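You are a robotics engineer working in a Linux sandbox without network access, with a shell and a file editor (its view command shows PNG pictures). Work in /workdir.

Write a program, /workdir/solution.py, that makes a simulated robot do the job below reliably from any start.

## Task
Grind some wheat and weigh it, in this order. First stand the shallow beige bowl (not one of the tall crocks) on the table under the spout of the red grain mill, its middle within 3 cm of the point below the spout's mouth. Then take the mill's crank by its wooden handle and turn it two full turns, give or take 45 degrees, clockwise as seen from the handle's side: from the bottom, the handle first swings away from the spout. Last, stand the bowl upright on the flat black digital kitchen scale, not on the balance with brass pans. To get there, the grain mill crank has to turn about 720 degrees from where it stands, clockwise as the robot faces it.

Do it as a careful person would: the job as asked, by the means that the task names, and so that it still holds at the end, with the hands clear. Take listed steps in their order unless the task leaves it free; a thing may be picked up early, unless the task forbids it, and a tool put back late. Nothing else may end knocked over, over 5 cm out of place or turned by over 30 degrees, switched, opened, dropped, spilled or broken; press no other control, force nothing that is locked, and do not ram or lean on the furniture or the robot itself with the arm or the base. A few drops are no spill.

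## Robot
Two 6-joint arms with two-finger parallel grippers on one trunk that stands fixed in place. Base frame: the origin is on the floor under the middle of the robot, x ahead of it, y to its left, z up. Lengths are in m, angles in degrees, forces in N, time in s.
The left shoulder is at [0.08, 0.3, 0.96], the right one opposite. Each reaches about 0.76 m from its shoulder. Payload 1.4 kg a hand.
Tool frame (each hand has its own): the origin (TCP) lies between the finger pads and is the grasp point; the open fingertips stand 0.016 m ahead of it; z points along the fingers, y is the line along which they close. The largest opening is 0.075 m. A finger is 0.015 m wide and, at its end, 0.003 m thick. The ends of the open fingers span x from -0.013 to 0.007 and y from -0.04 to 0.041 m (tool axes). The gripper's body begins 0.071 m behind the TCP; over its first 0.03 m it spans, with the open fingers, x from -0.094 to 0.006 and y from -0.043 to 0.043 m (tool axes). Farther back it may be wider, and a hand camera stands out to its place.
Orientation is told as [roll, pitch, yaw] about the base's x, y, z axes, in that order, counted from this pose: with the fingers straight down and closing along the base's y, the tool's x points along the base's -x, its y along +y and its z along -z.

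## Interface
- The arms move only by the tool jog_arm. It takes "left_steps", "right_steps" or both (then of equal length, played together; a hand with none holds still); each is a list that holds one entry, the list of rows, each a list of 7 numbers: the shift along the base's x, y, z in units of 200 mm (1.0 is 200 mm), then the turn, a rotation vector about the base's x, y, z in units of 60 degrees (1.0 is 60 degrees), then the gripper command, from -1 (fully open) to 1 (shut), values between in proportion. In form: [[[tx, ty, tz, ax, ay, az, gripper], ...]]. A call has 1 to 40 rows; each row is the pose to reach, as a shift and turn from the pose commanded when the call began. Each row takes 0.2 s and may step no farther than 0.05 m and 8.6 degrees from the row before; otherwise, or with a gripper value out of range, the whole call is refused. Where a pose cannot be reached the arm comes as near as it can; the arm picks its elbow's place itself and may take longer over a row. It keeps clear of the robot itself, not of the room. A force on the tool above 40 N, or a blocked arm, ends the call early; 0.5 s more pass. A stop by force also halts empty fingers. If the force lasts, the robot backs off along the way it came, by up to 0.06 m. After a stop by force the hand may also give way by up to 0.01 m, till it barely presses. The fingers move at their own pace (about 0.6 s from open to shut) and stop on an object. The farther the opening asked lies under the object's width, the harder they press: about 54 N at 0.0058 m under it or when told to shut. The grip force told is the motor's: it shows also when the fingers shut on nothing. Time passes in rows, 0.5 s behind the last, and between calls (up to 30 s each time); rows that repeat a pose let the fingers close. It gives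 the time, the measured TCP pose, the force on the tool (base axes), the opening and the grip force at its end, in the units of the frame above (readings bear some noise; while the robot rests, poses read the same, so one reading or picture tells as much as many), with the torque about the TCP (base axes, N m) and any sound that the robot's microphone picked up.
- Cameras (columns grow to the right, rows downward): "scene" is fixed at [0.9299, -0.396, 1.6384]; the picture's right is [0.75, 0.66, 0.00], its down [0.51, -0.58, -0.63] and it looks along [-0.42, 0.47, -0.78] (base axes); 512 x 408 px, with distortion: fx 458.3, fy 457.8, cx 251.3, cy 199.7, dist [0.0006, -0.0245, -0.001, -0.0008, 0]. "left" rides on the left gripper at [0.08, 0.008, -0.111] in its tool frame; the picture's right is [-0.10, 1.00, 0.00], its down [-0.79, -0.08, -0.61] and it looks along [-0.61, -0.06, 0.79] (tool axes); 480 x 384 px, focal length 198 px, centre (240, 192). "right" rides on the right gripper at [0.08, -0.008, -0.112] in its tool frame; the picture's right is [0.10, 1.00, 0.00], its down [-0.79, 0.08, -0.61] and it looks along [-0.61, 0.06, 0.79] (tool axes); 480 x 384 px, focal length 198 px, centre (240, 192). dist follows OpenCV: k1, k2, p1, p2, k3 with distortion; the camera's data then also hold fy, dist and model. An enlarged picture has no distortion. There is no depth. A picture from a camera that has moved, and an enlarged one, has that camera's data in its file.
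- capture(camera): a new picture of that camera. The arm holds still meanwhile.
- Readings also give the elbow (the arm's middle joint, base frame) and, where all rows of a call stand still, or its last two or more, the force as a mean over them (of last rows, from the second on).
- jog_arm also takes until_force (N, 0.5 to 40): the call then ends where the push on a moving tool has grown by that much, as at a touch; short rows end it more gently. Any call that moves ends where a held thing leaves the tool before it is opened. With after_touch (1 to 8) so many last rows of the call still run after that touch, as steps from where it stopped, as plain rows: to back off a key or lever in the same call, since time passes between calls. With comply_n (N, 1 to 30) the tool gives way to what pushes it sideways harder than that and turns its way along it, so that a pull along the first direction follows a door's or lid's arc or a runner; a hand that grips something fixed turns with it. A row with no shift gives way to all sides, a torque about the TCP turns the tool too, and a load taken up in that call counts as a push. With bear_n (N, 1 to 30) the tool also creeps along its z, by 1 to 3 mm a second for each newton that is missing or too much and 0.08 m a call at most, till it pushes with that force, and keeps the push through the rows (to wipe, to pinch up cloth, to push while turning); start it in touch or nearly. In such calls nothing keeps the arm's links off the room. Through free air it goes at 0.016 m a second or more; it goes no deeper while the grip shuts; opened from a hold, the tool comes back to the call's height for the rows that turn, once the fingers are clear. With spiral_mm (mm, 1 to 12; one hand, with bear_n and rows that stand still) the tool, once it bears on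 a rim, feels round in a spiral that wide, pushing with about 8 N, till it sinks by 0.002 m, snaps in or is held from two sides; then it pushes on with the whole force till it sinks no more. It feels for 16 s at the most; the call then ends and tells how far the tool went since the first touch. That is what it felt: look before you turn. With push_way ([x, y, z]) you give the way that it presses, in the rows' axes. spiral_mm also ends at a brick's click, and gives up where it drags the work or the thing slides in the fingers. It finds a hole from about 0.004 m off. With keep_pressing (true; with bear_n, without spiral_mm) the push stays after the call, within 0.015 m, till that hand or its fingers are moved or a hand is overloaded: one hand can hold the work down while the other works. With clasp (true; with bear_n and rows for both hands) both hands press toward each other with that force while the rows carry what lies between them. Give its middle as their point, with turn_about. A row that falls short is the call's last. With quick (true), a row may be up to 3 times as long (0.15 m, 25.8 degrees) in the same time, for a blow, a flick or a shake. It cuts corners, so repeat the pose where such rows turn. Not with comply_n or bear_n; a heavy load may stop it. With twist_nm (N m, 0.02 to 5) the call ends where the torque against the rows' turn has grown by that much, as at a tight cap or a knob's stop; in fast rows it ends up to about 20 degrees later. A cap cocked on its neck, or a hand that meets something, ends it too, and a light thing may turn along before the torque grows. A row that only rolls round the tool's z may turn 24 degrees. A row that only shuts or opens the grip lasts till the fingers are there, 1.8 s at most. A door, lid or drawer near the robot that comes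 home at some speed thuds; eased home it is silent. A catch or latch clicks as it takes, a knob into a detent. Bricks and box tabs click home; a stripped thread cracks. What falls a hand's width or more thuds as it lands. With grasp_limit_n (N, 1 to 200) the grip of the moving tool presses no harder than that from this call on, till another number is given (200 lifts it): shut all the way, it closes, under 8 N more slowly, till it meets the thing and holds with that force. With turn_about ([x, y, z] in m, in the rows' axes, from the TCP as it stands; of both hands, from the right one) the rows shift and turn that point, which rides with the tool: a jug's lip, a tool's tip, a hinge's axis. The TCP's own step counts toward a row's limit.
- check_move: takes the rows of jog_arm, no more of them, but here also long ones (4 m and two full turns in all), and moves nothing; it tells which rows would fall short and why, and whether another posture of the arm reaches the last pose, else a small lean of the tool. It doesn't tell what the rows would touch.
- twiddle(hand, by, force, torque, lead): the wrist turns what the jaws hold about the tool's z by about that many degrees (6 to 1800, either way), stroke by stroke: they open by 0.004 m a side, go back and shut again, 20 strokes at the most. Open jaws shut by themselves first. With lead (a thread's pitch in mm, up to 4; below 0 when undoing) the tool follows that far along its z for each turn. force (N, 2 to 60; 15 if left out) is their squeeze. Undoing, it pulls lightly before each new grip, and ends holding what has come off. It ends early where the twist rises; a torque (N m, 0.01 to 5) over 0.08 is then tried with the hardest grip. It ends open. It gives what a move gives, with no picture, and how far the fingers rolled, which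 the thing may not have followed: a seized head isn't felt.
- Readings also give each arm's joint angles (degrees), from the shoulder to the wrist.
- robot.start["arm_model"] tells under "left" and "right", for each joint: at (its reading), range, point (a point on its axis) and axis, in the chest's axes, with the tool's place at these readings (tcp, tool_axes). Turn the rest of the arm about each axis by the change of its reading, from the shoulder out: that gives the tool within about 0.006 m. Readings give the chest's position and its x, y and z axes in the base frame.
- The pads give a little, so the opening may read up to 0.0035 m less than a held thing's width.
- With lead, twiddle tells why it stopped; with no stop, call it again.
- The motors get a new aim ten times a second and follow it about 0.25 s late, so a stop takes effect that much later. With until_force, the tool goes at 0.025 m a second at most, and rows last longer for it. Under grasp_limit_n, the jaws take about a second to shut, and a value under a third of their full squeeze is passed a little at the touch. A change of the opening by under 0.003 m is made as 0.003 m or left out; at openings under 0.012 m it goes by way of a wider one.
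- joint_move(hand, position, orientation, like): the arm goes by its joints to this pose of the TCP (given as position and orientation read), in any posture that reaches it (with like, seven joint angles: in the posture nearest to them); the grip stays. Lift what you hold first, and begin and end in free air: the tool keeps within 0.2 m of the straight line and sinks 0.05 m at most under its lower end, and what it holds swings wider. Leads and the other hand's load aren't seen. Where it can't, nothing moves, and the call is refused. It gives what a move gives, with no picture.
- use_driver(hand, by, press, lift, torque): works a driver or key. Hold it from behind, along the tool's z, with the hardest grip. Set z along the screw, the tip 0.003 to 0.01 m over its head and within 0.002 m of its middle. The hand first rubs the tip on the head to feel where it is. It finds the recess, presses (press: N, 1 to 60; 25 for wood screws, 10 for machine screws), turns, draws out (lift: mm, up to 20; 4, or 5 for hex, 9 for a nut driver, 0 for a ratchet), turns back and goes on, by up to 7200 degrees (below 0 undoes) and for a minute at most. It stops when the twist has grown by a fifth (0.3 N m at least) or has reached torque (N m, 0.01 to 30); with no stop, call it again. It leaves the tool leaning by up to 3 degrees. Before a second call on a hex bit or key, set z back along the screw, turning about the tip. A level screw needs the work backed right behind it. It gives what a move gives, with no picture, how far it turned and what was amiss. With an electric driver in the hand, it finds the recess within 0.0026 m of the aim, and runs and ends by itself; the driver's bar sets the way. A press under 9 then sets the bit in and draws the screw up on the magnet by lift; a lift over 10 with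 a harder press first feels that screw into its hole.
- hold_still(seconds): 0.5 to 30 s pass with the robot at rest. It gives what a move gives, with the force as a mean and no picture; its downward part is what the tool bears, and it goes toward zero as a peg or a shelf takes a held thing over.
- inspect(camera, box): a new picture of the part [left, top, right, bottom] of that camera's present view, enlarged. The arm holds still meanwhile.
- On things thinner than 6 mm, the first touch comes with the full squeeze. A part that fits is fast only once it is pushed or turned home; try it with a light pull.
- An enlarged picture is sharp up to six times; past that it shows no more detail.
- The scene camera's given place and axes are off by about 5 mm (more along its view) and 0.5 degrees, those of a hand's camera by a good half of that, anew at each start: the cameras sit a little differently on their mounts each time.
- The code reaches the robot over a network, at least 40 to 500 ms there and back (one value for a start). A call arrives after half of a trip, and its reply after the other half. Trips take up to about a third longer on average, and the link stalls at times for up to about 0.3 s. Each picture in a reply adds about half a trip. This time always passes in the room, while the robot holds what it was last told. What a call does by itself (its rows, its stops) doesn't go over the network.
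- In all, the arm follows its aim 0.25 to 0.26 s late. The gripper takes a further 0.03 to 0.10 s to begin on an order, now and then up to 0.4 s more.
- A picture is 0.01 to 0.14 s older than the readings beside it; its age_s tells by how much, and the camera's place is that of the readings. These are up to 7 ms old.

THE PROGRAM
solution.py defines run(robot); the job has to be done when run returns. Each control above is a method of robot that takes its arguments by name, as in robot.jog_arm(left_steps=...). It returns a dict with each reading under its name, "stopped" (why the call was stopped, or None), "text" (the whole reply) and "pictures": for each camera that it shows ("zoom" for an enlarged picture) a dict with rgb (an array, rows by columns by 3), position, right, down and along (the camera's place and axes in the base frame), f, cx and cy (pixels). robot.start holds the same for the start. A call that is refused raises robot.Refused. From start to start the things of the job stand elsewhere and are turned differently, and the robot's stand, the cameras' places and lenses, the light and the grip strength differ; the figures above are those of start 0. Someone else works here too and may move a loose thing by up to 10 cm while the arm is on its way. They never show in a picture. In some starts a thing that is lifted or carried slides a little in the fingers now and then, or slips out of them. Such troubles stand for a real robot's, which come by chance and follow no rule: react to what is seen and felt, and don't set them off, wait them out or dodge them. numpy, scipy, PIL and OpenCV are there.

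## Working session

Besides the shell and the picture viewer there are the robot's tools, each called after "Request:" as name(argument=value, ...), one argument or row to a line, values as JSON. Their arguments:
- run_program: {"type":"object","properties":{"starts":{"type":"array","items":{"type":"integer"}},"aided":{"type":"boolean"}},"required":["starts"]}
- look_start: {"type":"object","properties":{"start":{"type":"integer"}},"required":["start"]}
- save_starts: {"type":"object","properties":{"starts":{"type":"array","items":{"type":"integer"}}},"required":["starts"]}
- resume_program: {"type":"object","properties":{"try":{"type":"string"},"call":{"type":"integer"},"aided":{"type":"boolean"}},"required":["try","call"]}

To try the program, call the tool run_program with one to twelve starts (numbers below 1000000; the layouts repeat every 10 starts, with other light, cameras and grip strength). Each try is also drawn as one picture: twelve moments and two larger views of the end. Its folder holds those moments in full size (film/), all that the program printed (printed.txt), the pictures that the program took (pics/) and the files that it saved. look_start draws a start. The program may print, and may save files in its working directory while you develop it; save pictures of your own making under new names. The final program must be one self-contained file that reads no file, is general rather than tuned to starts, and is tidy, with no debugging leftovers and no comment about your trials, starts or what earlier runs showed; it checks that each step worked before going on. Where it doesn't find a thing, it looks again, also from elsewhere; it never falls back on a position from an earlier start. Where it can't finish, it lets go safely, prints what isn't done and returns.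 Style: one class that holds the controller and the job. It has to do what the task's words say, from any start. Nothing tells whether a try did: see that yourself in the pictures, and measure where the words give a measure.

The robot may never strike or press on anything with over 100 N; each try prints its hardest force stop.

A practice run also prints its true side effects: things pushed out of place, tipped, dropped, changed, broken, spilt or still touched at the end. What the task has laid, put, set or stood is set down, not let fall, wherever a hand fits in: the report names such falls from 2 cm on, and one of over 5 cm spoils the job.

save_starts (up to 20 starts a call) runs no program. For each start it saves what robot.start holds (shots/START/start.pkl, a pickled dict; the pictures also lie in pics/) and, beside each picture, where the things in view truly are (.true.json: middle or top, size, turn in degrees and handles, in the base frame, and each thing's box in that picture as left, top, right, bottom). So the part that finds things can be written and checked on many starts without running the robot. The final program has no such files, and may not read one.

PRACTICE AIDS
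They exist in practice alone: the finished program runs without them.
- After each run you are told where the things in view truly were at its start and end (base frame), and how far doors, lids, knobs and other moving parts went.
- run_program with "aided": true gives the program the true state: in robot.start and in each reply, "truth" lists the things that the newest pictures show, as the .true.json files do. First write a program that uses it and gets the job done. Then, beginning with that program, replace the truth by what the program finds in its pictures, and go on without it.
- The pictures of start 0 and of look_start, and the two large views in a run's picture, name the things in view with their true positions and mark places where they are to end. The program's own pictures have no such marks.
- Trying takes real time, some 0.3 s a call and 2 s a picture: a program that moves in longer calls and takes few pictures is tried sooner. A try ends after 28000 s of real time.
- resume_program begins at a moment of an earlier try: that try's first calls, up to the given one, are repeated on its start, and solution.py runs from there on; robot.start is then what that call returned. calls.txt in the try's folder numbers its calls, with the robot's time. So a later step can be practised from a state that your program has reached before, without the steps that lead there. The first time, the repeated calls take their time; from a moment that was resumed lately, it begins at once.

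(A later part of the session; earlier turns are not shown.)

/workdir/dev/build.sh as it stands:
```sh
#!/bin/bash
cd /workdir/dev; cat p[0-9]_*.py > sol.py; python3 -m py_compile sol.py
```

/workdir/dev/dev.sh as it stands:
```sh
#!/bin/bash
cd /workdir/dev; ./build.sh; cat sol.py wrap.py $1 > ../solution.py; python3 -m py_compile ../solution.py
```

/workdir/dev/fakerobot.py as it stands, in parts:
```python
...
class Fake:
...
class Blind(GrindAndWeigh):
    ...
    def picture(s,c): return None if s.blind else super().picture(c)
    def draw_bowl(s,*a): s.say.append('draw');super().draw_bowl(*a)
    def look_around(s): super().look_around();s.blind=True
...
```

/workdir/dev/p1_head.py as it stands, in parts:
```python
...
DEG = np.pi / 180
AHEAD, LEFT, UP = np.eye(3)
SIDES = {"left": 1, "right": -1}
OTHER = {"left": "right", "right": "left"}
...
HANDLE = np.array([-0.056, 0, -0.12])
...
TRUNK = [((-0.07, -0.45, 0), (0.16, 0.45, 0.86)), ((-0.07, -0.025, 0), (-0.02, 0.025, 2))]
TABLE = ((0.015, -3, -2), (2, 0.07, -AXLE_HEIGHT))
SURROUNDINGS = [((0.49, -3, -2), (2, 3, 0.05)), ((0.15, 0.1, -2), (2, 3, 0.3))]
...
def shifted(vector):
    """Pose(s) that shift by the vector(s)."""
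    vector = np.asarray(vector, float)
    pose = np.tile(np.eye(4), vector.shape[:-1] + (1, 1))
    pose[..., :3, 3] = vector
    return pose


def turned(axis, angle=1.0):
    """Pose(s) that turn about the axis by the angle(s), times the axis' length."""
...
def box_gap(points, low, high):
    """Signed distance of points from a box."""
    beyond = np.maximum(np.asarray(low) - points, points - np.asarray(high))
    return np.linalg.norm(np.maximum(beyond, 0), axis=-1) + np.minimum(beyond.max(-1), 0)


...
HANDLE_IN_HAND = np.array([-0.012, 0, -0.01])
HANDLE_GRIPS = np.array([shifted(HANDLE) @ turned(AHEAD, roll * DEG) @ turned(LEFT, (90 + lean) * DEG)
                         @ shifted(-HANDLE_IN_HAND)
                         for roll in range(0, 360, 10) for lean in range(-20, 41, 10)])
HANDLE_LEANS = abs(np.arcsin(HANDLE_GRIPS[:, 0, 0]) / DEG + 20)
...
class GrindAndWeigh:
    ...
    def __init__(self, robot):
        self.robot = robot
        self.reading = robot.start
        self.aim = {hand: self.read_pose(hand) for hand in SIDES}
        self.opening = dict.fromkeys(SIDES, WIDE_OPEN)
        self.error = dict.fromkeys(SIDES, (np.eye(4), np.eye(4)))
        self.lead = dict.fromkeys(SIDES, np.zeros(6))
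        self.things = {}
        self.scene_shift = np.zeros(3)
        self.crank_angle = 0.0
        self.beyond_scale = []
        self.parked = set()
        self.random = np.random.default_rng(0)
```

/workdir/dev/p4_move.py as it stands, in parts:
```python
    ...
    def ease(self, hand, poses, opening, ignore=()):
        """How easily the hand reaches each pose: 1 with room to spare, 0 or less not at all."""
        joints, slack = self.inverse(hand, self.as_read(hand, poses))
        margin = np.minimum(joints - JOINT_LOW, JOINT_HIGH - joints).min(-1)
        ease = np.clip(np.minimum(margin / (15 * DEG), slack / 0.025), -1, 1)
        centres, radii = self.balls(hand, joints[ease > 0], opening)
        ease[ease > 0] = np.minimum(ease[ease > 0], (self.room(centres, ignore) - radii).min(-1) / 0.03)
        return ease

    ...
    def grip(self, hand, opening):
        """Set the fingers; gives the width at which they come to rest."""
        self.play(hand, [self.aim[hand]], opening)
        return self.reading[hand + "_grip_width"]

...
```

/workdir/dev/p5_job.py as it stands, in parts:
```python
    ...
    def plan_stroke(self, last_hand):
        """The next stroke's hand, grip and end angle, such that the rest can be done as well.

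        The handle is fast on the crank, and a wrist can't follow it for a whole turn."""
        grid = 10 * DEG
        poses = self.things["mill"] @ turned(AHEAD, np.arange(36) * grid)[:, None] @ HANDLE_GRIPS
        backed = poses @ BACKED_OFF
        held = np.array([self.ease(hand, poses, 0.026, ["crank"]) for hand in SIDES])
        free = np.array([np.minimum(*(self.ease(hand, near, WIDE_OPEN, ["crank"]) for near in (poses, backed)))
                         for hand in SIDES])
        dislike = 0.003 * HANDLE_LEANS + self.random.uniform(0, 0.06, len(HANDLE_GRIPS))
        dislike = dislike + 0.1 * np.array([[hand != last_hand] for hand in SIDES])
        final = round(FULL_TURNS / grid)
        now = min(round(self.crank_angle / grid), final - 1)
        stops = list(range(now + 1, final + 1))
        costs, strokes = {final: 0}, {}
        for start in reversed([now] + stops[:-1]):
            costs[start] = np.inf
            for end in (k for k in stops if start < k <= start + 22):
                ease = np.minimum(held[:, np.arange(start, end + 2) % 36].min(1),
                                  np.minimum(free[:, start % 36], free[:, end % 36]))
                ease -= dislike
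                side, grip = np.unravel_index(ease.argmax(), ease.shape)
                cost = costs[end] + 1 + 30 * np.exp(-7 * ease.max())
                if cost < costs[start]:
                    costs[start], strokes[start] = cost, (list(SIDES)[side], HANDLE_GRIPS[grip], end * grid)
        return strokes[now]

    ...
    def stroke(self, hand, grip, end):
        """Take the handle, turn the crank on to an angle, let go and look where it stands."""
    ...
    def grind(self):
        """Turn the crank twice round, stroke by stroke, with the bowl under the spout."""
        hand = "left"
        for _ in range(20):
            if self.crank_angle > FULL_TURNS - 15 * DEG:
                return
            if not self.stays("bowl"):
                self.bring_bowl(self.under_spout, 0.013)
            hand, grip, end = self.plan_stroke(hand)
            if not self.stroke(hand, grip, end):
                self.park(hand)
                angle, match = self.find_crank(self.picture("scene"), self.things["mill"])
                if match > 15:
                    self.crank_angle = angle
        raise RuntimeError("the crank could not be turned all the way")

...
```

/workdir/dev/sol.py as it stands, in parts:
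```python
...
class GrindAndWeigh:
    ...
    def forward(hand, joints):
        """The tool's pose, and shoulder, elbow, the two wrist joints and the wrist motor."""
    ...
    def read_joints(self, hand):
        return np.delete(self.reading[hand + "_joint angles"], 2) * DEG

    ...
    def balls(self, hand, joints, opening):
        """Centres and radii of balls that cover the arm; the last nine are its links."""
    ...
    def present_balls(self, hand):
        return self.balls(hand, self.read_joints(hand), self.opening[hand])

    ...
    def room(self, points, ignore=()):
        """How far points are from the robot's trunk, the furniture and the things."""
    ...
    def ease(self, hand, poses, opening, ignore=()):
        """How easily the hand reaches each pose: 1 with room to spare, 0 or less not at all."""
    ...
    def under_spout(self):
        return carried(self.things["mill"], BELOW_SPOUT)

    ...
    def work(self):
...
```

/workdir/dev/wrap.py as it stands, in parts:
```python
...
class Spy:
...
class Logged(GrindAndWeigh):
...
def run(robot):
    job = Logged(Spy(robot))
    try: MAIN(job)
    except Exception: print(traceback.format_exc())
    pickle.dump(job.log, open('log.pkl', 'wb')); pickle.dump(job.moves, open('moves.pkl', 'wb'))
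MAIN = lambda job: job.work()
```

```bash
cd /workdir/dev; export OMP_NUM_THREADS=1; sed -i 's/    def draw_bowl(s,\*a)/    def find_crank(s,*a): return 0,0\n    def draw_bowl(s,*a)/' fakerobot.py; python3 fakerobot.py '(2,12)'; cat > t17.py <<'E'
from fakerobot import *
np.set_printoptions(suppress=True,linewidth=220,precision=2)
f=Fake(2);j=f.job=Blind(f);j.say=[];j.look_around();j.things['bowl']=shifted(j.under_spout());print(j.things['mill'])
grid=10*DEG
for leans in (range(-20,41,10),range(-60,71,10)):
  for yaws in ([0],[-20,0,20]):
    G=np.array([shifted(HANDLE)@turned(AHEAD,r*DEG)@turned(LEFT,(90+l)*DEG)@turned(AHEAD,y*DEG)@shifted(-HANDLE_IN_HAND) for r in range(0,360,10) for l in leans for y in yaws])
    P=j.things['mill']@turned(AHEAD,np.arange(36)*grid)[:,None]@G
    for h in SIDES:
        held=j.ease(h,P,.026,['crank']);print(leans,yaws,h,'held',(held.max(1)*9.9).astype(int))
        for b in (.055,.07):
            free=np.minimum(j.ease(h,P,.075,['crank']),j.ease(h,P@shifted(-b*UP),.075,['crank']));print(' '*22,b,(free.max(1)*9.9).astype(int))
E
python3 t17.py
```

```text
The wheat is ground and the bowl stands on the scale.
2 l-1.00/13 r0.11/6 draw l-0.28/13 r0.88/10 l>60(0.71) r>160(0.88) ROUTE right False 2.0 r>160(0.88) ROUTE right False 2.2 r>160(0.88) l>270(1.00) ROUTE right True 2.0 l>400(0.71) r>490(0.90) ROUTE right False 2.1 r>520(0.80) ROUTE right False 2.2 r>520(0.80) ROUTE right False 2.2 r>490(0.90) ROUTE right False 3.6 r>520(0.80) ROUTE right True 3.6 l>630(1.00) l>720(0.71) l-1.00/6 r0.96/12 rows 2366 calls 174 38s
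Stopped: the crank could not be turned all the way. Not done: turning the crank twice; standing the bowl on the scale
12 l-1.00/13 r0.07/5 draw l-0.21/13 r0.95/10 r>120(0.71) ROUTE right False 2.1 r>120(0.71) r>190(1.00) l>340(0.79) r>450(0.71) r>530(1.00) ROUTE right False 1.2 r>530(1.00) ROUTE right False 2.1 r>530(1.00) ROUTE right False 2.1 r>530(1.00) ROUTE right False 2.1 r>530(1.00) ROUTE right False 2.9 r>530(1.00) ROUTE right False 3.6 r>530(1.00) ROUTE right False 3.2 r>530(1.00) ROUTE right False 3.7 r>530(1.00) ROUTE right False 3.5 r>530(1.00) ROUTE right False 3.2 r>530(1.00) ROUTE right False 3.5 r>530(1.00) ROUTE right False 3.4 r>530(0.96) ROUTE right False 3.4 r>530(0.96) ROUTE right False 3.4 r>530(1.00) ROUTE right False 3.9 rows 1486 calls 111 71s
[[ 1.    0.02  0.    0.37]
 [-0.02  1.    0.    0.11]
 [ 0.    0.    1.    1.04]
 [ 0.    0.    0.    1.  ]]
range(-20, 41, 10) [0] left held [9 9 9 9 9 9 9 9 9 9 9 9 9 9 9 9 9 9 9 9 9 9 9 9 9 9 9 9 9 9 9 9 9 9 9 9]
                       0.055 [7 7 8 9 9 9 9 9 9 9 9 9 9 9 9 9 9 9 9 9 9 9 9 9 9 9 9 9 9 9 9 9 9 9 9 7]
                       0.07 [7 7 8 9 9 9 9 9 9 9 9 9 9 9 9 9 9 9 9 9 9 9 9 9 9 9 9 9 9 9 9 9 9 9 9 7]
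range(-20, 41, 10) [0] right held [9 9 9 9 9 9 9 9 9 9 9 9 9 9 9 9 9 9 9 9 9 9 9 9 9 9 9 9 9 9 9 9 9 9 9 9]
                       0.055 [9 9 9 9 9 9 9 9 9 9 9 9 9 9 9 9 9 9 9 9 9 9 9 9 9 9 9 9 9 9 9 9 9 9 9 9]
                       0.07 [9 9 9 9 9 9 9 9 9 9 9 9 9 9 9 9 9 9 9 9 9 9 9 9 9 9 9 9 9 9 9 9 9 9 9 9]
range(-20, 41, 10) [-20, 0, 20] left held [9 9 9 9 9 9 9 9 9 9 9 9 9 9 9 9 9 9 9 9 9 9 9 9 9 9 9 9 9 9 9 9 9 9 9 9]
                       0.055 [9 9 9 9 9 9 9 9 9 9 9 9 9 9 9 9 9 9 9 9 9 9 9 9 9 9 9 9 9 9 9 9 9 9 9 9]
                       0.07 [9 9 9 9 9 9 9 9 9 9 9 9 9 9 9 9 9 9 9 9 9 9 9 9 9 9 9 9 9 9 9 9 9 9 9 9]
range(-20, 41, 10) [-20, 0, 20] right held [9 9 9 9 9 9 9 9 9 9 9 9 9 9 9 9 9 9 9 9 9 9 9 9 9 9 9 9 9 9 9 9 9 9 9 9]
                       0.055 [9 9 9 9 9 9 9 9 9 9 9 9 9 9 9 9 9 9 9 9 9 9 9 9 9 9 9 9 9 9 9 9 9 9 9 9]
                       0.07 [9 9 9 9 9 9 9 9 9 9 9 9 9 9 9 9 9 9 9 9 9 9 9 9 9 9 9 9 9 9 9 9 9 9 9 9]
range(-60, 71, 10) [0] left held [9 9 9 9 9 9 9 9 9 9 9 9 9 9 9 9 9 9 9 9 9 9 9 9 9 9 9 9 9 9 9 9 9 9 9 9]
                       0.055 [7 9 9 9 9 9 9 9 9 9 9 9 9 9 9 9 9 9 9 9 9 9 9 9 9 9 9 9 9 9 9 9 9 9 9 7]
                       0.07 [7 8 9 9 9 9 9 9 9 9 9 9 9 9 9 9 9 9 9 9 9 9 9 9 9 9 9 9 9 9 9 9 9 9 9 7]
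range(-60, 71, 10) [0] right held [9 9 9 9 9 9 9 9 9 9 9 9 9 9 9 9 9 9 9 9 9 9 9 9 9 9 9 9 9 9 9 9 9 9 9 9]
                       0.055 [9 9 9 9 9 9 9 9 9 9 9 9 9 9 9 9 9 9 9 9 9 9 9 9 9 9 9 9 9 9 9 9 9 9 9 9]
                       0.07 [9 9 9 9 9 9 9 9 9 9 9 9 9 9 9 9 9 9 9 9 9 9 9 9 9 9 9 9 9 9 9 9 9 9 9 9]
range(-60, 71, 10) [-20, 0, 20] left held [9 9 9 9 9 9 9 9 9 9 9 9 9 9 9 9 9 9 9 9 9 9 9 9 9 9 9 9 9 9 9 9 9 9 9 9]
                       0.055 [9 9 9 9 9 9 9 9 9 9 9 9 9 9 9 9 9 9 9 9 9 9 9 9 9 9 9 9 9 9 9 9 9 9 9 9]
                       0.07 [9 9 9 9 9 9 9 9 9 9 9 9 9 9 9 9 9 9 9 9 9 9 9 9 9 9 9 9 9 9 9 9 9 9 9 9]
range(-60, 71, 10) [-20, 0, 20] right held [9 9 9 9 9 9 9 9 9 9 9 9 9 9 9 9 9 9 9 9 9 9 9 9 9 9 9 9 9 9 9 9 9 9 9 9]
                       0.055 [9 9 9 9 9 9 9 9 9 9 9 9 9 9 9 9 9 9 9 9 9 9 9 9 9 9 9 9 9 9 9 9 9 9 9 9]
                       0.07 [9 9 9 9 9 9 9 9 9 9 9 9 9 9 9 9 9 9 9 9 9 9 9 9 9 9 9 9 9 9 9 9 9 9 9 9]
```

View /workdir/shots/2/pics/000_scene.png

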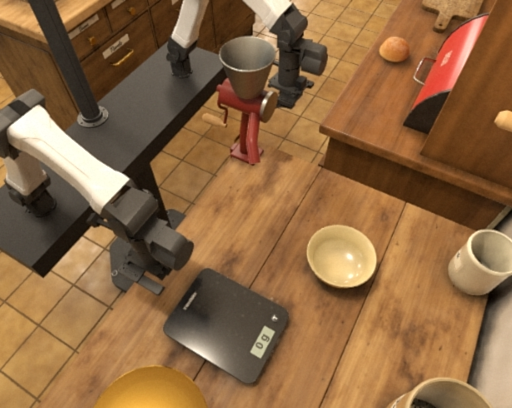

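```bash
cd /workdir/dev; export OMP_NUM_THREADS=1; cat > t18.py <<'E'
from fakerobot import *
np.set_printoptions(suppress=True,linewidth=220,precision=3)
class B(Blind):
    def route(s,h,g):
        r=super().route(h,g);c,rad=s.balls(h,g,s.opening[h]);o,orad=s.present_balls(OTHER[h])
        print(h,(s.read_joints(h)/DEG).round(),'->',(g/DEG).round(),r is not None and len(r),'room',(s.room(c)-rad).min().round(3),'other',(cdist(c,o)-orad-rad[:,None]).min().round(3),'knuckle',s.forward(h,g)[1][3],flush=True)
        if r is None:
            s.n+=1
            if s.n>3: sys.exit()
        return r
f=Fake(int(sys.argv[1]));j=f.job=B(f);j.say=[];j.n=0;j.work()
E
python3 t18.py 12; python3 t18.py 2
```

```text
left [ 0. 27. 93. 60. 90. -0.] -> [-85. -30. 105.  65.  90.   0.] 74 room 0.128 other 0.41 knuckle [0.074 0.456 1.253]
right [ 0. 27. 93. 60. 90. -0.] -> [ 19.  45.  64.  30.  86. -95.] 34 room 0.047 other 0.371 knuckle [ 0.538 -0.137  1.069]
right [ 17.  50.  39.  76.  89. -95.] -> [-85. -30. 105.  65.  90.   0.] 94 room 0.128 other 0.277 knuckle [ 0.074 -0.456  1.253]
right [-85. -30. 105.  65.  90.  -0.] -> [ 19.  42.  54.  62. 121.  77.] 90 room 0.042 other 0.37 knuckle [ 0.51  -0.148  1.122]
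right [ 39.  20.  88.  50. 121.  77.] -> [-85. -30. 105.  65.  90.   0.] 88 room 0.128 other 0.277 knuckle [ 0.074 -0.456  1.253]
right [-85. -30. 105.  65.  90.  -0.] -> [ 79.  44.  57.  76. 141.  73.] False room 0.035 other 0.022 knuckle [0.151 0.15  1.087]
right [-85. -30. 105.  65.  90.  -0.] -> [-85. -30. 105.  65.  90.   0.] 2 room 0.128 other 0.277 knuckle [ 0.074 -0.456  1.253]
right [-85. -30. 105.  65.  90.  -0.] -> [ 79.  44.  57.  76. 141.  73.] 134 room 0.035 other 0.022 knuckle [0.151 0.15  1.087]
right [ 76.  24. 125. -75. 127.  96.] -> [ 82.  27.  63.  42. 145.  80.] 104 room 0.034 other 0.002 knuckle [0.124 0.135 1.208]
right [ 77.  -7. 142. -60. 138.  96.] -> [-85. -30. 105.  65.  90.   0.] 123 room 0.128 other 0.277 knuckle [ 0.074 -0.456  1.253]
left [-85. -30. 105.  65.  90.  -0.] -> [ 46. -69. 163. -14. 106. 105.] 113 room 0.034 other 0.231 knuckle [0.125 0.233 1.11 ]
left [ 79.  20. 108.  71. 156.  67.] -> [-85. -30. 105.  65.  90.   0.] 127 room 0.128 other 0.277 knuckle [0.074 0.456 1.253]
right [-85. -30. 105.  65.  90.   0.] -> [ 77.  33.  74.  69. 141.  72.] 124 room 0.035 other 0.042 knuckle [0.151 0.109 1.095]
right [ 76.  29. 124. -71. 127.  93.] -> [ 82.  38.  55.  48. 146.  79.] False room 0.034 other -0.006 knuckle [0.124 0.171 1.162]
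right [ 76.  29. 124. -71. 127.  93.] -> [-85. -30. 105.  65.  90.   0.] 149 room 0.128 other 0.277 knuckle [ 0.074 -0.456  1.253]
right [-85. -30. 105.  65.  90.   0.] -> [ 82.  38.  55.  48. 146.  79.] False room 0.034 other -0.006 knuckle [0.124 0.171 1.162]
right [-85. -30. 105.  65.  90.   0.] -> [ 82.  38.  55.  48. 146.  79.] False room 0.034 other -0.006 knuckle [0.124 0.171 1.162]
left [ 0. 27. 93. 60. 90. -0.] -> [-85. -30. 105.  65.  90.   0.] 72 room 0.128 other 0.41 knuckle [0.074 0.456 1.253]
right [ 0. 27. 93. 60. 90. -0.] -> [ 18.  45.  65.  27.  85. -95.] 36 room 0.047 other 0.374 knuckle [ 0.544 -0.143  1.063]
right [ 16.  51.  38.  76.  89. -95.] -> [-85. -30. 105.  65.  90.   0.] 94 room 0.128 other 0.277 knuckle [ 0.074 -0.456  1.253]
right [-85. -30. 105.  65.  90.  -0.] -> [ 19.  45.  48.  68. 123.  83.] 92 room 0.029 other 0.371 knuckle [ 0.514 -0.145  1.122]
right [ 38.  22.  85.  54. 123.  82.] -> [-85. -30. 105.  65.  90.   0.] 89 room 0.128 other 0.277 knuckle [ 0.074 -0.456  1.253]
left [-85. -30. 105.  65.  90.   0.] -> [ 56. -29. 143.  25. 124.  47.] 101 room 0.035 other 0.243 knuckle [0.164 0.144 1.087]
left [ 64.  -3. 121.  74. 155.  46.] -> [-85. -30. 105.  65.  90.   0.] 112 room 0.128 other 0.277 knuckle [0.074 0.456 1.253]
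right [-85. -30. 105.  65.  90.  -0.] -> [ 84.  51.  47.  59. 159.  76.] False room 0.034 other -0.016 knuckle [0.116 0.2   1.086]
right [-85. -30. 105.  65.  90.  -0.] -> [-85. -30. 105.  65.  90.   0.] 2 room 0.128 other 0.277 knuckle [ 0.074 -0.456  1.253]
right [-85. -30. 105.  65.  90.  -0.] -> [ 84.  51.  47.  59. 159.  76.] False room 0.034 other -0.016 knuckle [0.116 0.2   1.086]
right [-85. -30. 105.  65.  90.  -0.] -> [ 84.  51.  47.  59. 159.  76.] 155 room 0.034 other -0.016 knuckle [0.116 0.2   1.086]
right [ 82.  10. 123. -58. 153.  95.] -> [-85. -30. 105.  65.  90.   0.] 162 room 0.128 other 0.277 knuckle [ 0.074 -0.456  1.253]
left [-85. -30. 105.  65.  90.  -0.] -> [  4. -72. 157.  -0.  63. 101.] 82 room 0.034 other 0.288 knuckle [0.14  0.294 1.128]
left [ 78.  11.  86.  69. 150.  62.] -> [ 53. -35. 162. -30. 102.  84.] 72 room 0.035 other 0.203 knuckle [0.164 0.161 1.07 ]
left [ 67.   6. 120.  72. 154.  52.] -> [-85. -30. 105.  65.  90.   0.] 126 room 0.128 other 0.277 knuckle [0.074 0.456 1.253]
right [-85. -30. 105.  65.  90.   0.] -> [ 83.  36.  82.  29. 157.  76.] False room 0.034 other 0.008 knuckle [0.115 0.156 1.049]
right [-85. -30. 105.  65.  90.   0.] -> [ 83.  51.  52.  63. 159.  75.] False room 0.034 other -0.0 knuckle [0.116 0.192 1.055]
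```

```bash
cd /workdir/dev; export OMP_NUM_THREADS=1; python3 - <<'E'
s=open('p4_move.py').read()
s=s.replace('''        ease[ease > 0] = np.minimum(ease[ease > 0], (self.room(centres, ignore) - radii).min(-1) / 0.03)
''','''        gaps = np.minimum(self.room(centres, ignore), box_gap(centres * [1, -SIDES[hand], 1], *PARKED_ARM)) - radii
        gaps[:, :-6] = np.minimum(gaps, box_gap(centres * [1, SIDES[hand], 1], *SHOULDER) - radii)[:, :-6]
        ease[ease > 0] = np.minimum(ease[ease > 0], gaps.min(-1) / 0.03)
''')
open('p4_move.py','w').write(s)
s=open('p1_head.py').read()
s=s.replace('''TABLE = ((0.015''','''SHOULDER = ((0.01, 0.25, 0.86), (0.12, 0.35, 1.01))
PARKED_ARM = ((0, 0.13, 0.86), (0.14, 0.6, 1.3))
TABLE = ((0.015''')
s=s.replace('''        self.beyond_scale = []
''','''        self.beyond_scale = []
        self.disliked_grips = {hand: 0.003 * HANDLE_LEANS for hand in SIDES}
''')
open('p1_head.py','w').write(s)
s=open('p5_job.py').read()
s=s.replace('''        dislike = 0.003 * HANDLE_LEANS + self.random.uniform(0, 0.06, len(HANDLE_GRIPS))
        dislike = dislike + 0.1 * np.array([[hand != last_hand] for hand in SIDES])
''','''        dislike = np.array([self.disliked_grips[hand] + 0.1 * (hand != last_hand) for hand in SIDES])
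''')
s=s.replace('''            if not self.stroke(hand, grip, end):
''','''            before = self.crank_angle
            seen = self.stroke(hand, grip, end)
            if self.crank_angle < (before + end) / 2:
                alike = np.einsum("gij,ij->g", HANDLE_GRIPS[:, :3, :3], grip[:3, :3]) > 2.7
                self.disliked_grips[hand] += 0.2 * alike
            if not seen:
''')
open('p5_job.py','w').write(s)
E
./dev.sh; python3 t18.py 12; python3 t18.py 2;  python3 fakerobot.py '(2,12,22,32,42,52,0,1)'
```

```text
left [ 0. 27. 93. 60. 90. -0.] -> [-85. -30. 105.  65.  90.   0.] 74 room 0.128 other 0.41 knuckle [0.074 0.456 1.253]
right [ 0. 27. 93. 60. 90. -0.] -> [ 19.  45.  64.  30.  86. -95.] 34 room 0.047 other 0.371 knuckle [ 0.538 -0.137  1.069]
right [ 17.  50.  39.  76.  89. -95.] -> [-85. -30. 105.  65.  90.   0.] 94 room 0.128 other 0.277 knuckle [ 0.074 -0.456  1.253]
right [-85. -30. 105.  65.  90.  -0.] -> [ 19.  42.  54.  62. 121.  77.] 90 room 0.042 other 0.37 knuckle [ 0.51  -0.148  1.122]
right [ 39.  20.  88.  50. 121.  77.] -> [-85. -30. 105.  65.  90.   0.] 88 room 0.128 other 0.277 knuckle [ 0.074 -0.456  1.253]
left [-85. -30. 105.  65.  90.  -0.] -> [ 63. -23. 138.  36. 133.  51.] 112 room 0.035 other 0.211 knuckle [0.151 0.121 1.09 ]
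left [ 67.  -5. 125.  67. 150.  51.] -> [ 39. -68. 158.  31. 114.  36.] 60 room 0.034 other 0.343 knuckle [0.125 0.246 1.08 ]
left [ 67. -26. 119.  78. 157.  37.] -> [-36. -78. 153.  31.  37.  48.] 88 room 0.034 other 0.33 knuckle [0.105 0.333 1.114]
left [ 77. -21.  95.  78. 158.  50.] -> [ 50. -75. 154.   7. 119.  97.] 62 room 0.034 other 0.238 knuckle [0.104 0.248 1.14 ]
left [ 82.   0. 105.  52. 158.  66.] -> [ 55. -40. 163. -26. 105.  84.] 59 room 0.035 other 0.206 knuckle [0.152 0.168 1.07 ]
left [ 68.   0. 123.  67. 150.  54.] -> [ 20. -61. 156.  29.  87.  35.] 67 room 0.035 other 0.363 knuckle [0.153 0.266 1.083]
left [ 58. -25. 115.  75. 145.  35.] -> [-43. -42. 138.  56.  21.   6.] 85 room 0.035 other 0.298 knuckle [0.154 0.388 1.125]
left [ 38. -33.  95.  71. 112.  32.] -> [-30. -72. 155.   8.  29.  90.] 79 room 0.034 other 0.33 knuckle [0.127 0.339 1.132]
left [ 72. -20.  95.  62. 140.  62.] -> [ 59. -56. 166. -31. 119. 102.] 81 room 0.034 other 0.195 knuckle [0.125 0.193 1.096]
left [ 77.  12. 120.  63. 157.  63.] -> [-85. -30. 105.  65.  90.   0.] 135 room 0.128 other 0.277 knuckle [0.074 0.456 1.253]
right [-85. -30. 105.  65.  90.  -0.] -> [ 43.  17.  96.  41. 131.  74.] 93 room 0.043 other 0.277 knuckle [ 0.338 -0.044  1.105]
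right [  7.  13.  96.  40. 128.  67.] -> [-85. -30. 105.  65.  90.   0.] 72 room 0.128 other 0.277 knuckle [ 0.074 -0.456  1.253]
The wheat is ground and the bowl stands on the scale.
left [ 0. 27. 93. 60. 90. -0.] -> [-85. -30. 105.  65.  90.   0.] 72 room 0.128 other 0.41 knuckle [0.074 0.456 1.253]
right [ 0. 27. 93. 60. 90. -0.] -> [ 18.  45.  65.  27.  85. -95.] 36 room 0.047 other 0.374 knuckle [ 0.544 -0.143  1.063]
right [ 16.  51.  38.  76.  89. -95.] -> [-85. -30. 105.  65.  90.   0.] 94 room 0.128 other 0.277 knuckle [ 0.074 -0.456  1.253]
right [-85. -30. 105.  65.  90.  -0.] -> [ 19.  45.  48.  68. 123.  83.] 92 room 0.029 other 0.371 knuckle [ 0.514 -0.145  1.122]
right [ 38.  22.  85.  54. 123.  82.] -> [-85. -30. 105.  65.  90.   0.] 89 room 0.128 other 0.277 knuckle [ 0.074 -0.456  1.253]
left [-85. -30. 105.  65.  90.   0.] -> [ 61. -20. 137.  33. 131.  48.] 111 room 0.035 other 0.212 knuckle [0.163 0.114 1.09 ]
left [ 65.   1. 121.  72. 155.  49.] -> [ 30. -65. 155.  29. 105.  31.] 69 room 0.034 other 0.358 knuckle [0.139 0.255 1.095]
left [ 65. -23. 114.  75. 157.  30.] -> [-26. -76. 155.  21.  44.  64.] 92 room 0.034 other 0.343 knuckle [0.119 0.329 1.118]
left [ 77. -11.  89.  74. 157.  49.] -> [ 62. -59. 160. -20. 131. 103.] 63 room 0.034 other 0.195 knuckle [0.116 0.195 1.121]
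left [ 80.   4. 120.  36. 159.  58.] -> [ 51. -35. 163. -19. 103.  71.] 58 room 0.035 other 0.259 knuckle [0.165 0.169 1.048]
left [ 64.  -3. 121.  74. 155.  46.] -> [ 37. -75. 160.  26. 117.  31.] 61 room 0.034 other 0.354 knuckle [0.118 0.256 1.081]
left [ 70. -32. 121.  62. 163.  19.] -> [-23. -77. 156.  16.  46.  77.] 87 room 0.034 other 0.326 knuckle [0.119 0.325 1.119]
left [ 79.  -3.  85.  74. 158.  54.] -> [ 55. -50. 165. -35. 115. 103.] 76 room 0.034 other 0.191 knuckle [0.138 0.187 1.096]
left [ 75.  12. 120.  58. 157.  56.] -> [-85. -30. 105.  65.  90.   0.] 131 room 0.128 other 0.277 knuckle [0.074 0.456 1.253]
right [-85. -30. 105.  65.  90.  -0.] -> [ 42.  20.  92.  46. 133.  80.] 91 room 0.03 other 0.28 knuckle [ 0.346 -0.039  1.105]
right [  5.  16.  94.  39. 127.  66.] -> [-85. -30. 105.  65.  90.   0.] 72 room 0.128 other 0.277 knuckle [ 0.074 -0.456  1.253]
The wheat is ground and the bowl stands on the scale.
The wheat is ground and the bowl stands on the scale.
2 l-1.00/13 r0.11/6 draw l-0.28/13 r0.88/10 l>50(0.72) l>110(0.76) l>190(0.81) l>310(0.83) l>420(0.71) l>480(0.62) l>570(0.70) l>720(0.68) l-1.00/13 r0.96/11 rows 1706 calls 149 11s
The wheat is ground and the bowl stands on the scale.
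12 l-1.00/13 r0.07/5 draw l-0.21/13 r0.95/10 l>40(0.72) l>100(0.65) l>170(0.66) l>270(0.87) l>390(0.71) l>450(0.82) l>500(0.89) l>570(1.00) l>720(0.56) l-1.00/5 r0.96/11 rows 1794 calls 159 12s
The wheat is ground and the bowl stands on the scale.
32 l-1.00/13 r0.38/5 l>50(0.71) l>100(0.82) l>160(0.94) l>260(0.72) l>400(0.56) l>450(0.82) l>500(1.00) l>570(0.98) l>720(0.55) l-1.00/6 r0.94/9 rows 1560 calls 140 10s
The wheat is ground and the bowl stands on the scale.
22 l-1.00/13 r0.16/5 relay l-1.00/13 r0.16/12 l>50(0.71) l>100(0.88) l>160(1.00) l>260(0.76) l>390(0.71) l>450(0.73) l>500(1.00) l>570(1.00) l>720(0.59) l-1.00/13 r0.99/12 rows 1572 calls 140 13s
The wheat is ground and the bowl stands on the scale.
42 l-1.00/13 r0.11/6 draw l-0.03/13 r0.95/10 l>50(0.72) l>110(0.82) l>180(1.00) l>290(0.82) l>410(0.72) l>470(0.82) l>540(1.00) l>630(1.00) l>720(0.71) l-1.00/5 r0.96/11 rows 1772 calls 159 13s
The wheat is ground and the bowl stands on the scale.
52 l-1.00/13 r0.17/5 relay l-1.00/13 r0.17/12 l>50(0.71) l>100(0.73) l>160(0.73) l>250(0.94) l>390(0.57) l>450(0.67) l>500(0.96) l>570(0.98) l>720(0.55) l-1.00/13 r0.96/12 rows 1632 calls 143 14s
The wheat is ground and the bowl stands on the scale.
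0 l0.93/12 r-1.00/6 l>70(1.00) l>230(1.00) l>400(1.00) l>570(1.00) l>720(1.00) l0.34/13 r-1.00/6 rows 1019 calls 98 7s
The wheat is ground and the bowl stands on the scale.
1 l0.96/11 r-1.00/6 l>130(1.00) l>250(1.00) l>420(1.00) l>600(1.00) l>720(0.96) l0.95/10 r-1.00/6 rows 969 calls 94 6s
```

```bash
cd /workdir/dev; export OMP_NUM_THREADS=1; sed -i 's/for lean in range(-20, 41, 10)/for lean in range(-50, 41, 10)/' p1_head.py; grep -n "HANDLE_LEANS =" p1_head.py; ./dev.sh; python3 fakerobot.py '(2,12,22,32,0,1,3,9)' | grep -v wheat; python3 t18.py 2
```

```text
209:HANDLE_LEANS = abs(np.arcsin(HANDLE_GRIPS[:, 0, 0]) / DEG + 20)
2 l-1.00/13 r0.11/6 draw l-0.28/13 r0.88/10 l>50(0.72) l>110(0.76) l>190(0.81) l>310(0.83) l>420(0.71) l>480(0.62) l>570(0.70) l>720(0.68) l-1.00/13 r0.96/11 rows 1706 calls 149 13s
12 l-1.00/13 r0.07/5 draw l-0.21/13 r0.95/10 l>40(0.72) l>100(0.65) l>170(0.66) l>270(0.87) l>390(0.71) l>450(0.82) l>500(0.89) l>570(1.00) l>720(0.56) l-1.00/5 r0.96/11 rows 1794 calls 159 14s
32 l-1.00/13 r0.38/5 l>50(0.71) l>100(0.82) l>160(0.94) l>260(0.72) l>400(0.56) l>450(0.82) l>500(1.00) l>570(0.98) l>720(0.55) l-1.00/6 r0.94/9 rows 1560 calls 140 21s
22 l-1.00/13 r0.16/5 relay l-1.00/13 r0.16/12 l>50(0.71) l>100(0.88) l>160(1.00) l>260(0.76) l>390(0.71) l>450(0.73) l>500(1.00) l>570(1.00) l>720(0.59) l-1.00/13 r0.99/12 rows 1572 calls 140 24s
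0 l0.93/12 r-1.00/6 l>70(1.00) l>230(1.00) l>400(1.00) l>570(1.00) l>720(1.00) l0.34/13 r-1.00/6 rows 1019 calls 98 12s
1 l0.96/11 r-1.00/6 l>130(1.00) l>250(1.00) l>420(1.00) l>600(1.00) l>720(0.96) l0.95/10 r-1.00/6 rows 969 calls 94 11s
3 l-1.00/13 r0.96/11 l>190(0.99) l>360(1.00) l>550(0.99) l>720(1.00) l0.34/13 r0.79/4 rows 951 calls 86 10s
9 l-1.00/11 r-0.18/6 draw l-1.00/7 r0.92/12 l>120(1.00) l>260(0.94) l>440(1.00) l>580(0.89) l>720(1.00) l-1.00/13 r0.92/12 rows 1231 calls 110 12s
left [ 0. 27. 93. 60. 90. -0.] -> [-85. -30. 105.  65.  90.   0.] 72 room 0.128 other 0.41 knuckle [0.074 0.456 1.253]
right [ 0. 27. 93. 60. 90. -0.] -> [ 18.  45.  65.  27.  85. -95.] 36 room 0.047 other 0.374 knuckle [ 0.544 -0.143  1.063]
right [ 16.  51.  38.  76.  89. -95.] -> [-85. -30. 105.  65.  90.   0.] 94 room 0.128 other 0.277 knuckle [ 0.074 -0.456  1.253]
right [-85. -30. 105.  65.  90.  -0.] -> [ 19.  45.  48.  68. 123.  83.] 92 room 0.029 other 0.371 knuckle [ 0.514 -0.145  1.122]
right [ 38.  22.  85.  54. 123.  82.] -> [-85. -30. 105.  65.  90.   0.] 89 room 0.128 other 0.277 knuckle [ 0.074 -0.456  1.253]
left [-85. -30. 105.  65.  90.   0.] -> [ 61. -20. 137.  33. 131.  48.] 111 room 0.035 other 0.212 knuckle [0.163 0.114 1.09 ]
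left [ 65.   1. 121.  72. 155.  49.] -> [ 30. -65. 155.  29. 105.  31.] 69 room 0.034 other 0.358 knuckle [0.139 0.255 1.095]
left [ 65. -23. 114.  75. 157.  30.] -> [-26. -76. 155.  21.  44.  64.] 92 room 0.034 other 0.343 knuckle [0.119 0.329 1.118]
left [ 77. -11.  89.  74. 157.  49.] -> [ 62. -59. 160. -20. 131. 103.] 63 room 0.034 other 0.195 knuckle [0.116 0.195 1.121]
left [ 80.   4. 120.  36. 159.  58.] -> [ 51. -35. 163. -19. 103.  71.] 58 room 0.035 other 0.259 knuckle [0.165 0.169 1.048]
left [ 64.  -3. 121.  74. 155.  46.] -> [ 37. -75. 160.  26. 117.  31.] 61 room 0.034 other 0.354 knuckle [0.118 0.256 1.081]
left [ 70. -32. 121.  62. 163.  19.] -> [-23. -77. 156.  16.  46.  77.] 87 room 0.034 other 0.326 knuckle [0.119 0.325 1.119]
left [ 79.  -3.  85.  74. 158.  54.] -> [ 55. -50. 165. -35. 115. 103.] 76 room 0.034 other 0.191 knuckle [0.138 0.187 1.096]
left [ 75.  12. 120.  58. 157.  56.] -> [-85. -30. 105.  65.  90.   0.] 131 room 0.128 other 0.277 knuckle [0.074 0.456 1.253]
right [-85. -30. 105.  65.  90.  -0.] -> [ 42.  20.  92.  46. 133.  80.] 91 room 0.03 other 0.28 knuckle [ 0.346 -0.039  1.105]
right [  5.  16.  94.  39. 127.  66.] -> [-85. -30. 105.  65.  90.   0.] 72 room 0.128 other 0.277 knuckle [ 0.074 -0.456  1.253]
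The wheat is ground and the bowl stands on the scale.
```

```bash
cd /workdir/dev; export OMP_NUM_THREADS=1; sed -i 's/for lean in range(-50, 41, 10)/for lean in range(-20, 41, 10)/' p1_head.py; python3 - <<'E'
s=open('wrap.py').read()
s=s.replace('''    job = Logged(Spy(robot))
    try: MAIN(job)
    except Exception: print(traceback.format_exc())
''','''    import io, contextlib
    job = Logged(Spy(robot)); job.log = []; job.moves = []; out = io.StringIO()
    with contextlib.redirect_stdout(out):
        try: MAIN(job)
        except Exception: print(traceback.format_exc())
    text = out.getvalue(); open('log.txt', 'w').write(text); lines = text.splitlines()
    print(' '.join(f'{k}:{text.count(k)}' for k in ('> carry', '> draw', '> stroke', 'correct False', '!!', ' NO', 'go left False', 'go right False', 'hover left False', 'hover right False')  if k in text))
    print(lines[-1][:300])
''')
open('wrap.py','w').write(s)
E
./dev.sh
```

```text
(no output)
```

Request:
run_program(
  starts=[2,4,0,5],
  aided=true,
)

```text
start 2: the program ran to its end; ended at 693 s after 280 calls; force stops 0; side effects: none; picture: runs/011_start2/film.png
truly, at the start (base frame, m): flour bowl middle [0.762, -0.084, 0.871], turned -42.0 degrees; grain mill catching spot top [0.51, -0.015, 0.84], turned -90.0 degrees; grain mill crank middle [0.324, 0.11, 0.952], turned to -0.0 degrees (shut 0.0, open 360.0); kitchen scale pan top [0.593, -0.32, 0.858], turned 90.0 degrees; kitchen scale middle [0.611, -0.32, 0.849], turned 90.0 degrees; utensil drawer middle [0.586, -0.243, 0.712], slid to 0.0 (shut 0.0, open 0.319); kitchen scale tare button middle [0.697, -0.265, 0.859], slid to -0.0 (shut 0.0, open 0.002); left balance tray middle [0.62, -0.555,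 0.958], turned to 0.0 degrees (shut -12.0, open 12.0); bread roll middle [0.636, 0.65, 0.923]; kitchen balance middle [0.62, -0.68, 0.92], turned -90.0 degrees; balance beam middle [0.62, -0.68, 0.921], turned to -0.0 degrees (shut -9.0, open 9.0)
truly, at the end (base frame, m): flour bowl middle [0.59, -0.318, 0.889], turned -36.0 degrees; grain mill catching spot top [0.51, -0.015, 0.84], turned -90.0 degrees; grain mill crank middle [0.324, 0.105, 0.952], turned to 716.9 degrees (shut 0.0, open 360.0); kitchen scale pan top [0.593, -0.32, 0.858], turned 90.0 degrees
truly, parts that move: grain mill crank turns from 0 (shut) to 360 (open) degrees: -0 at the start, -1 to 716.9 on the way, 716.9 at the end; utensil drawer slides from 0 (shut) to 319 (open) mm: 0 at the start, 0 to 0 on the way, 0 at the end; kitchen scale tare button slides from 0 (shut) to 2 (open) mm: -0 at the start, -0 to -0 on the way, -0 at the end; left balance tray turns from -12 (shut) to 12 (open) degrees: 0 at the start, 0 to 0 on the way, 0 at the end; balance beam turns from -9 (shut) to 9 (open) degrees: -0 at the start, -0 to -0 on the way, -0 at the end; right balance tray turns from -12 (shut) to 12 (open) degrees: 0 at the start, 0 to 0 on the way, 0 at the end
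> carry:2 > draw:1 > stroke:16 !!:5 go left False:2
The wheat is ground and the bowl stands on the scale.

start 4: the program ran to its end; ended at 364 s after 162 calls; force stops 0; side effects: none; picture: runs/011_start4/film.png
truly, at the start (base frame, m): flour bowl middle [0.904, -0.306, 0.871], turned -161.0 degrees; grain mill catching spot top [0.704, -0.159, 0.84], turned -135.0 degrees; grain mill crank middle [0.66, 0.061, 0.952], turned to -0.0 degrees (shut 0.0, open 360.0); kitchen scale pan top [0.543, -0.337, 0.858], turned 45.0 degrees; kitchen scale middle [0.556, -0.349, 0.849], turned 45.0 degrees; kitchen scale tare button middle [0.655, -0.371, 0.859], slid to -0.0 (shut 0.0, open 0.002)
truly, at the end (base frame, m): flour bowl middle [0.545, -0.344, 0.889], turned -177.0 degrees; grain mill catching spot top [0.704, -0.159, 0.84], turned -135.0 degrees; grain mill crank middle [0.657, 0.057, 0.952], turned to 716.7 degrees (shut 0.0, open 360.0); kitchen scale pan top [0.542, -0.337, 0.858], turned 45.0 degrees; right balance tray middle [0.223, -0.796, 0.958], turned to 0.0 degrees (shut -12.0, open 12.0); balance beam middle [0.311, -0.707, 0.921], turned to -0.0 degrees (shut -9.0, open 9.0); half kilo weight middle [0.028, -0.792, 0.87], turned -135.0 degrees; left balance tray middle [0.399, -0.619, 0.958], turned to 0.0 degrees (shut -12.0, open 12.0); kitchen balance middle [0.311, -0.707, 0.92], turned -135.0 degrees; two hundred gram weight middle [-0.018, -0.838, 0.862], turned -135.0 degrees; two hundred gram weight middle [-0.057, -0.877, 0.862], turned -135.0 degrees
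truly, parts that move: grain mill crank turns from 0 (shut) to 360 (open) degrees: -0 at the start, -0 to 716.7 on the way, 716.7 at the end; kitchen scale tare button slides from 0 (shut) to 2 (open) mm: -0 at the start, -0 to -0 on the way, -0 at the end; utensil drawer slides from 0 (shut) to 319 (open) mm: 0 at the start, 0 to 0 on the way, 0 at the end; left balance tray turns from -12 (shut) to 12 (open) degrees: 0 at the start, 0 to 0 on the way, 0 at the end; balance beam turns from -9 (shut) to 9 (open) degrees: -0 at the start, -0 to -0 on the way, -0 at the end; right balance tray turns from -12 (shut) to 12 (open) degrees: 0 at the start, 0 to 0 on the way, 0 at the end; soap drawer slides from 0 (shut) to 190 (open) mm: 0 at the start, 0 to 0 on the way, 0 at the end
> carry:2 > draw:1 > stroke:4
The wheat is ground and the bowl stands on the scale.

start 0: the program ran to its end; ended at 350 s after 167 calls; force stops 0; side effects: none; picture: runs/011_start0/film.png
truly, at the start (base frame, m): flour bowl middle [0.735, 0.114, 0.871], turned 109.0 degrees; grain mill catching spot top [0.71, 0.185, 0.84], turned -90.0 degrees; grain mill crank middle [0.524, 0.31, 0.952], turned to -0.0 degrees (shut 0.0, open 360.0); kitchen scale pan top [0.676, -0.12, 0.858], turned 90.0 degrees; kitchen scale middle [0.694, -0.12, 0.849], turned 90.0 degrees; left balance tray middle [0.82, -0.355, 0.958], turned to 0.0 degrees (shut -12.0, open 12.0); kitchen scale tare button middle [0.78, -0.065, 0.859], slid to -0.0 (shut 0.0, open 0.002)
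truly, at the end (base frame, m): flour bowl middle [0.678, -0.127, 0.889], turned 89.0 degrees; grain mill catching spot top [0.71, 0.185, 0.84], turned -90.0 degrees; grain mill crank middle [0.524, 0.307, 0.952], turned to 717.8 degrees (shut 0.0, open 360.0); kitchen scale pan top [0.676, -0.12, 0.858], turned 90.0 degrees
truly, parts that move: grain mill crank turns from 0 (shut) to 360 (open) degrees: -0 at the start, -0 to 717.8 on the way, 717.8 at the end; left balance tray turns from -12 (shut) to 12 (open) degrees: 0 at the start, 0 to 0 on the way, 0 at the end; kitchen scale tare button slides from 0 (shut) to 2 (open) mm: -0 at the start, -0 to -0 on the way, -0 at the end; utensil drawer slides from 0 (shut) to 319 (open) mm: 0 at the start, 0 to 0 on the way, 0 at the end; balance beam turns from -9 (shut) to 9 (open) degrees: -0 at the start, -0 to -0 on the way, -0 at the end
> carry:2 > stroke:5
The wheat is ground and the bowl stands on the scale.

start 5: the program ran to its end; ended at 323 s after 135 calls; force stops 0; side effects: none; picture: runs/011_start5/film.png
truly, at the start (base frame, m): flour bowl middle [0.728, -0.472, 0.871], turned -109.0 degrees; grain mill catching spot top [0.562, -0.301, 0.84], turned -135.0 degrees; grain mill crank middle [0.519, -0.081, 0.952], turned to -0.0 degrees (shut 0.0, open 360.0); kitchen scale pan top [0.406, -0.576, 0.858], turned 45.0 degrees; left balance tray middle [0.258, -0.76, 0.958], turned to 0.0 degrees (shut -12.0, open 12.0); kitchen scale middle [0.419, -0.588, 0.849], turned 45.0 degrees; kitchen balance middle [0.17, -0.849, 0.92], turned -135.0 degrees; utensil drawer middle [0.455, -0.516, 0.712], slid to 0.0 (shut 0.0, open 0.319); kitchen scale tare button middle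 [0.518, -0.61, 0.859], slid to -0.0 (shut 0.0, open 0.002)
truly, at the end (base frame, m): flour bowl middle [0.407, -0.573, 0.889], turned -97.0 degrees; grain mill catching spot top [0.562, -0.301, 0.84], turned -135.0 degrees; grain mill crank middle [0.525, -0.075, 0.953], turned to 725.1 degrees (shut 0.0, open 360.0); kitchen scale pan top [0.406, -0.576, 0.858], turned 45.0 degrees; left balance tray middle [0.258, -0.76, 0.958], turned to 0.0 degrees (shut -12.0, open 12.0); balance beam middle [0.17, -0.848, 0.921], turned to -0.0 degrees (shut -9.0, open 9.0); soap drawer middle [0.086, 0.751, 0.752], slid to 0.0 (shut 0.0, open 0.19); kitchen balance middle [0.17, -0.849, 0.92], turned -135.0 degrees; kitchen scale middle [0.419, -0.588, 0.849], turned 45.0 degrees; right balance tray middle [0.081, -0.937, 0.958], turned to 0.0 degrees (shut -12.0, open 12.0)
truly, parts that move: grain mill crank turns from 0 (shut) to 360 (open) degrees: -0 at the start, -0.3 to 725.1 on the way, 725.1 at the end; left balance tray turns from -12 (shut) to 12 (open) degrees: 0 at the start, 0 to 0 on the way, 0 at the end; utensil drawer slides from 0 (shut) to 319 (open) mm: 0 at the start, 0 to 0 on the way, 0 at the end; kitchen scale tare button slides from 0 (shut) to 2 (open) mm: -0 at the start, -0 to -0 on the way, -0 at the end; soap drawer slides from 0 (shut) to 190 (open) mm: 0 at the start, 0 to 0 on the way, 0 at the end; balance beam turns from -9 (shut) to 9 (open) degrees: -0 at the start, -0 to -0 on the way, -0 at the end; wax drawer slides from 0 (shut) to 190 (open) mm: 0 at the start, 0 to 0 on the way, 0 at the end; right balance tray turns from -12 (shut) to 12 (open) degrees: 0 at the start, 0 to 0 on the way, 0 at the end
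> carry:2 > stroke:4
The wheat is ground and the bowl stands on the scale.
```

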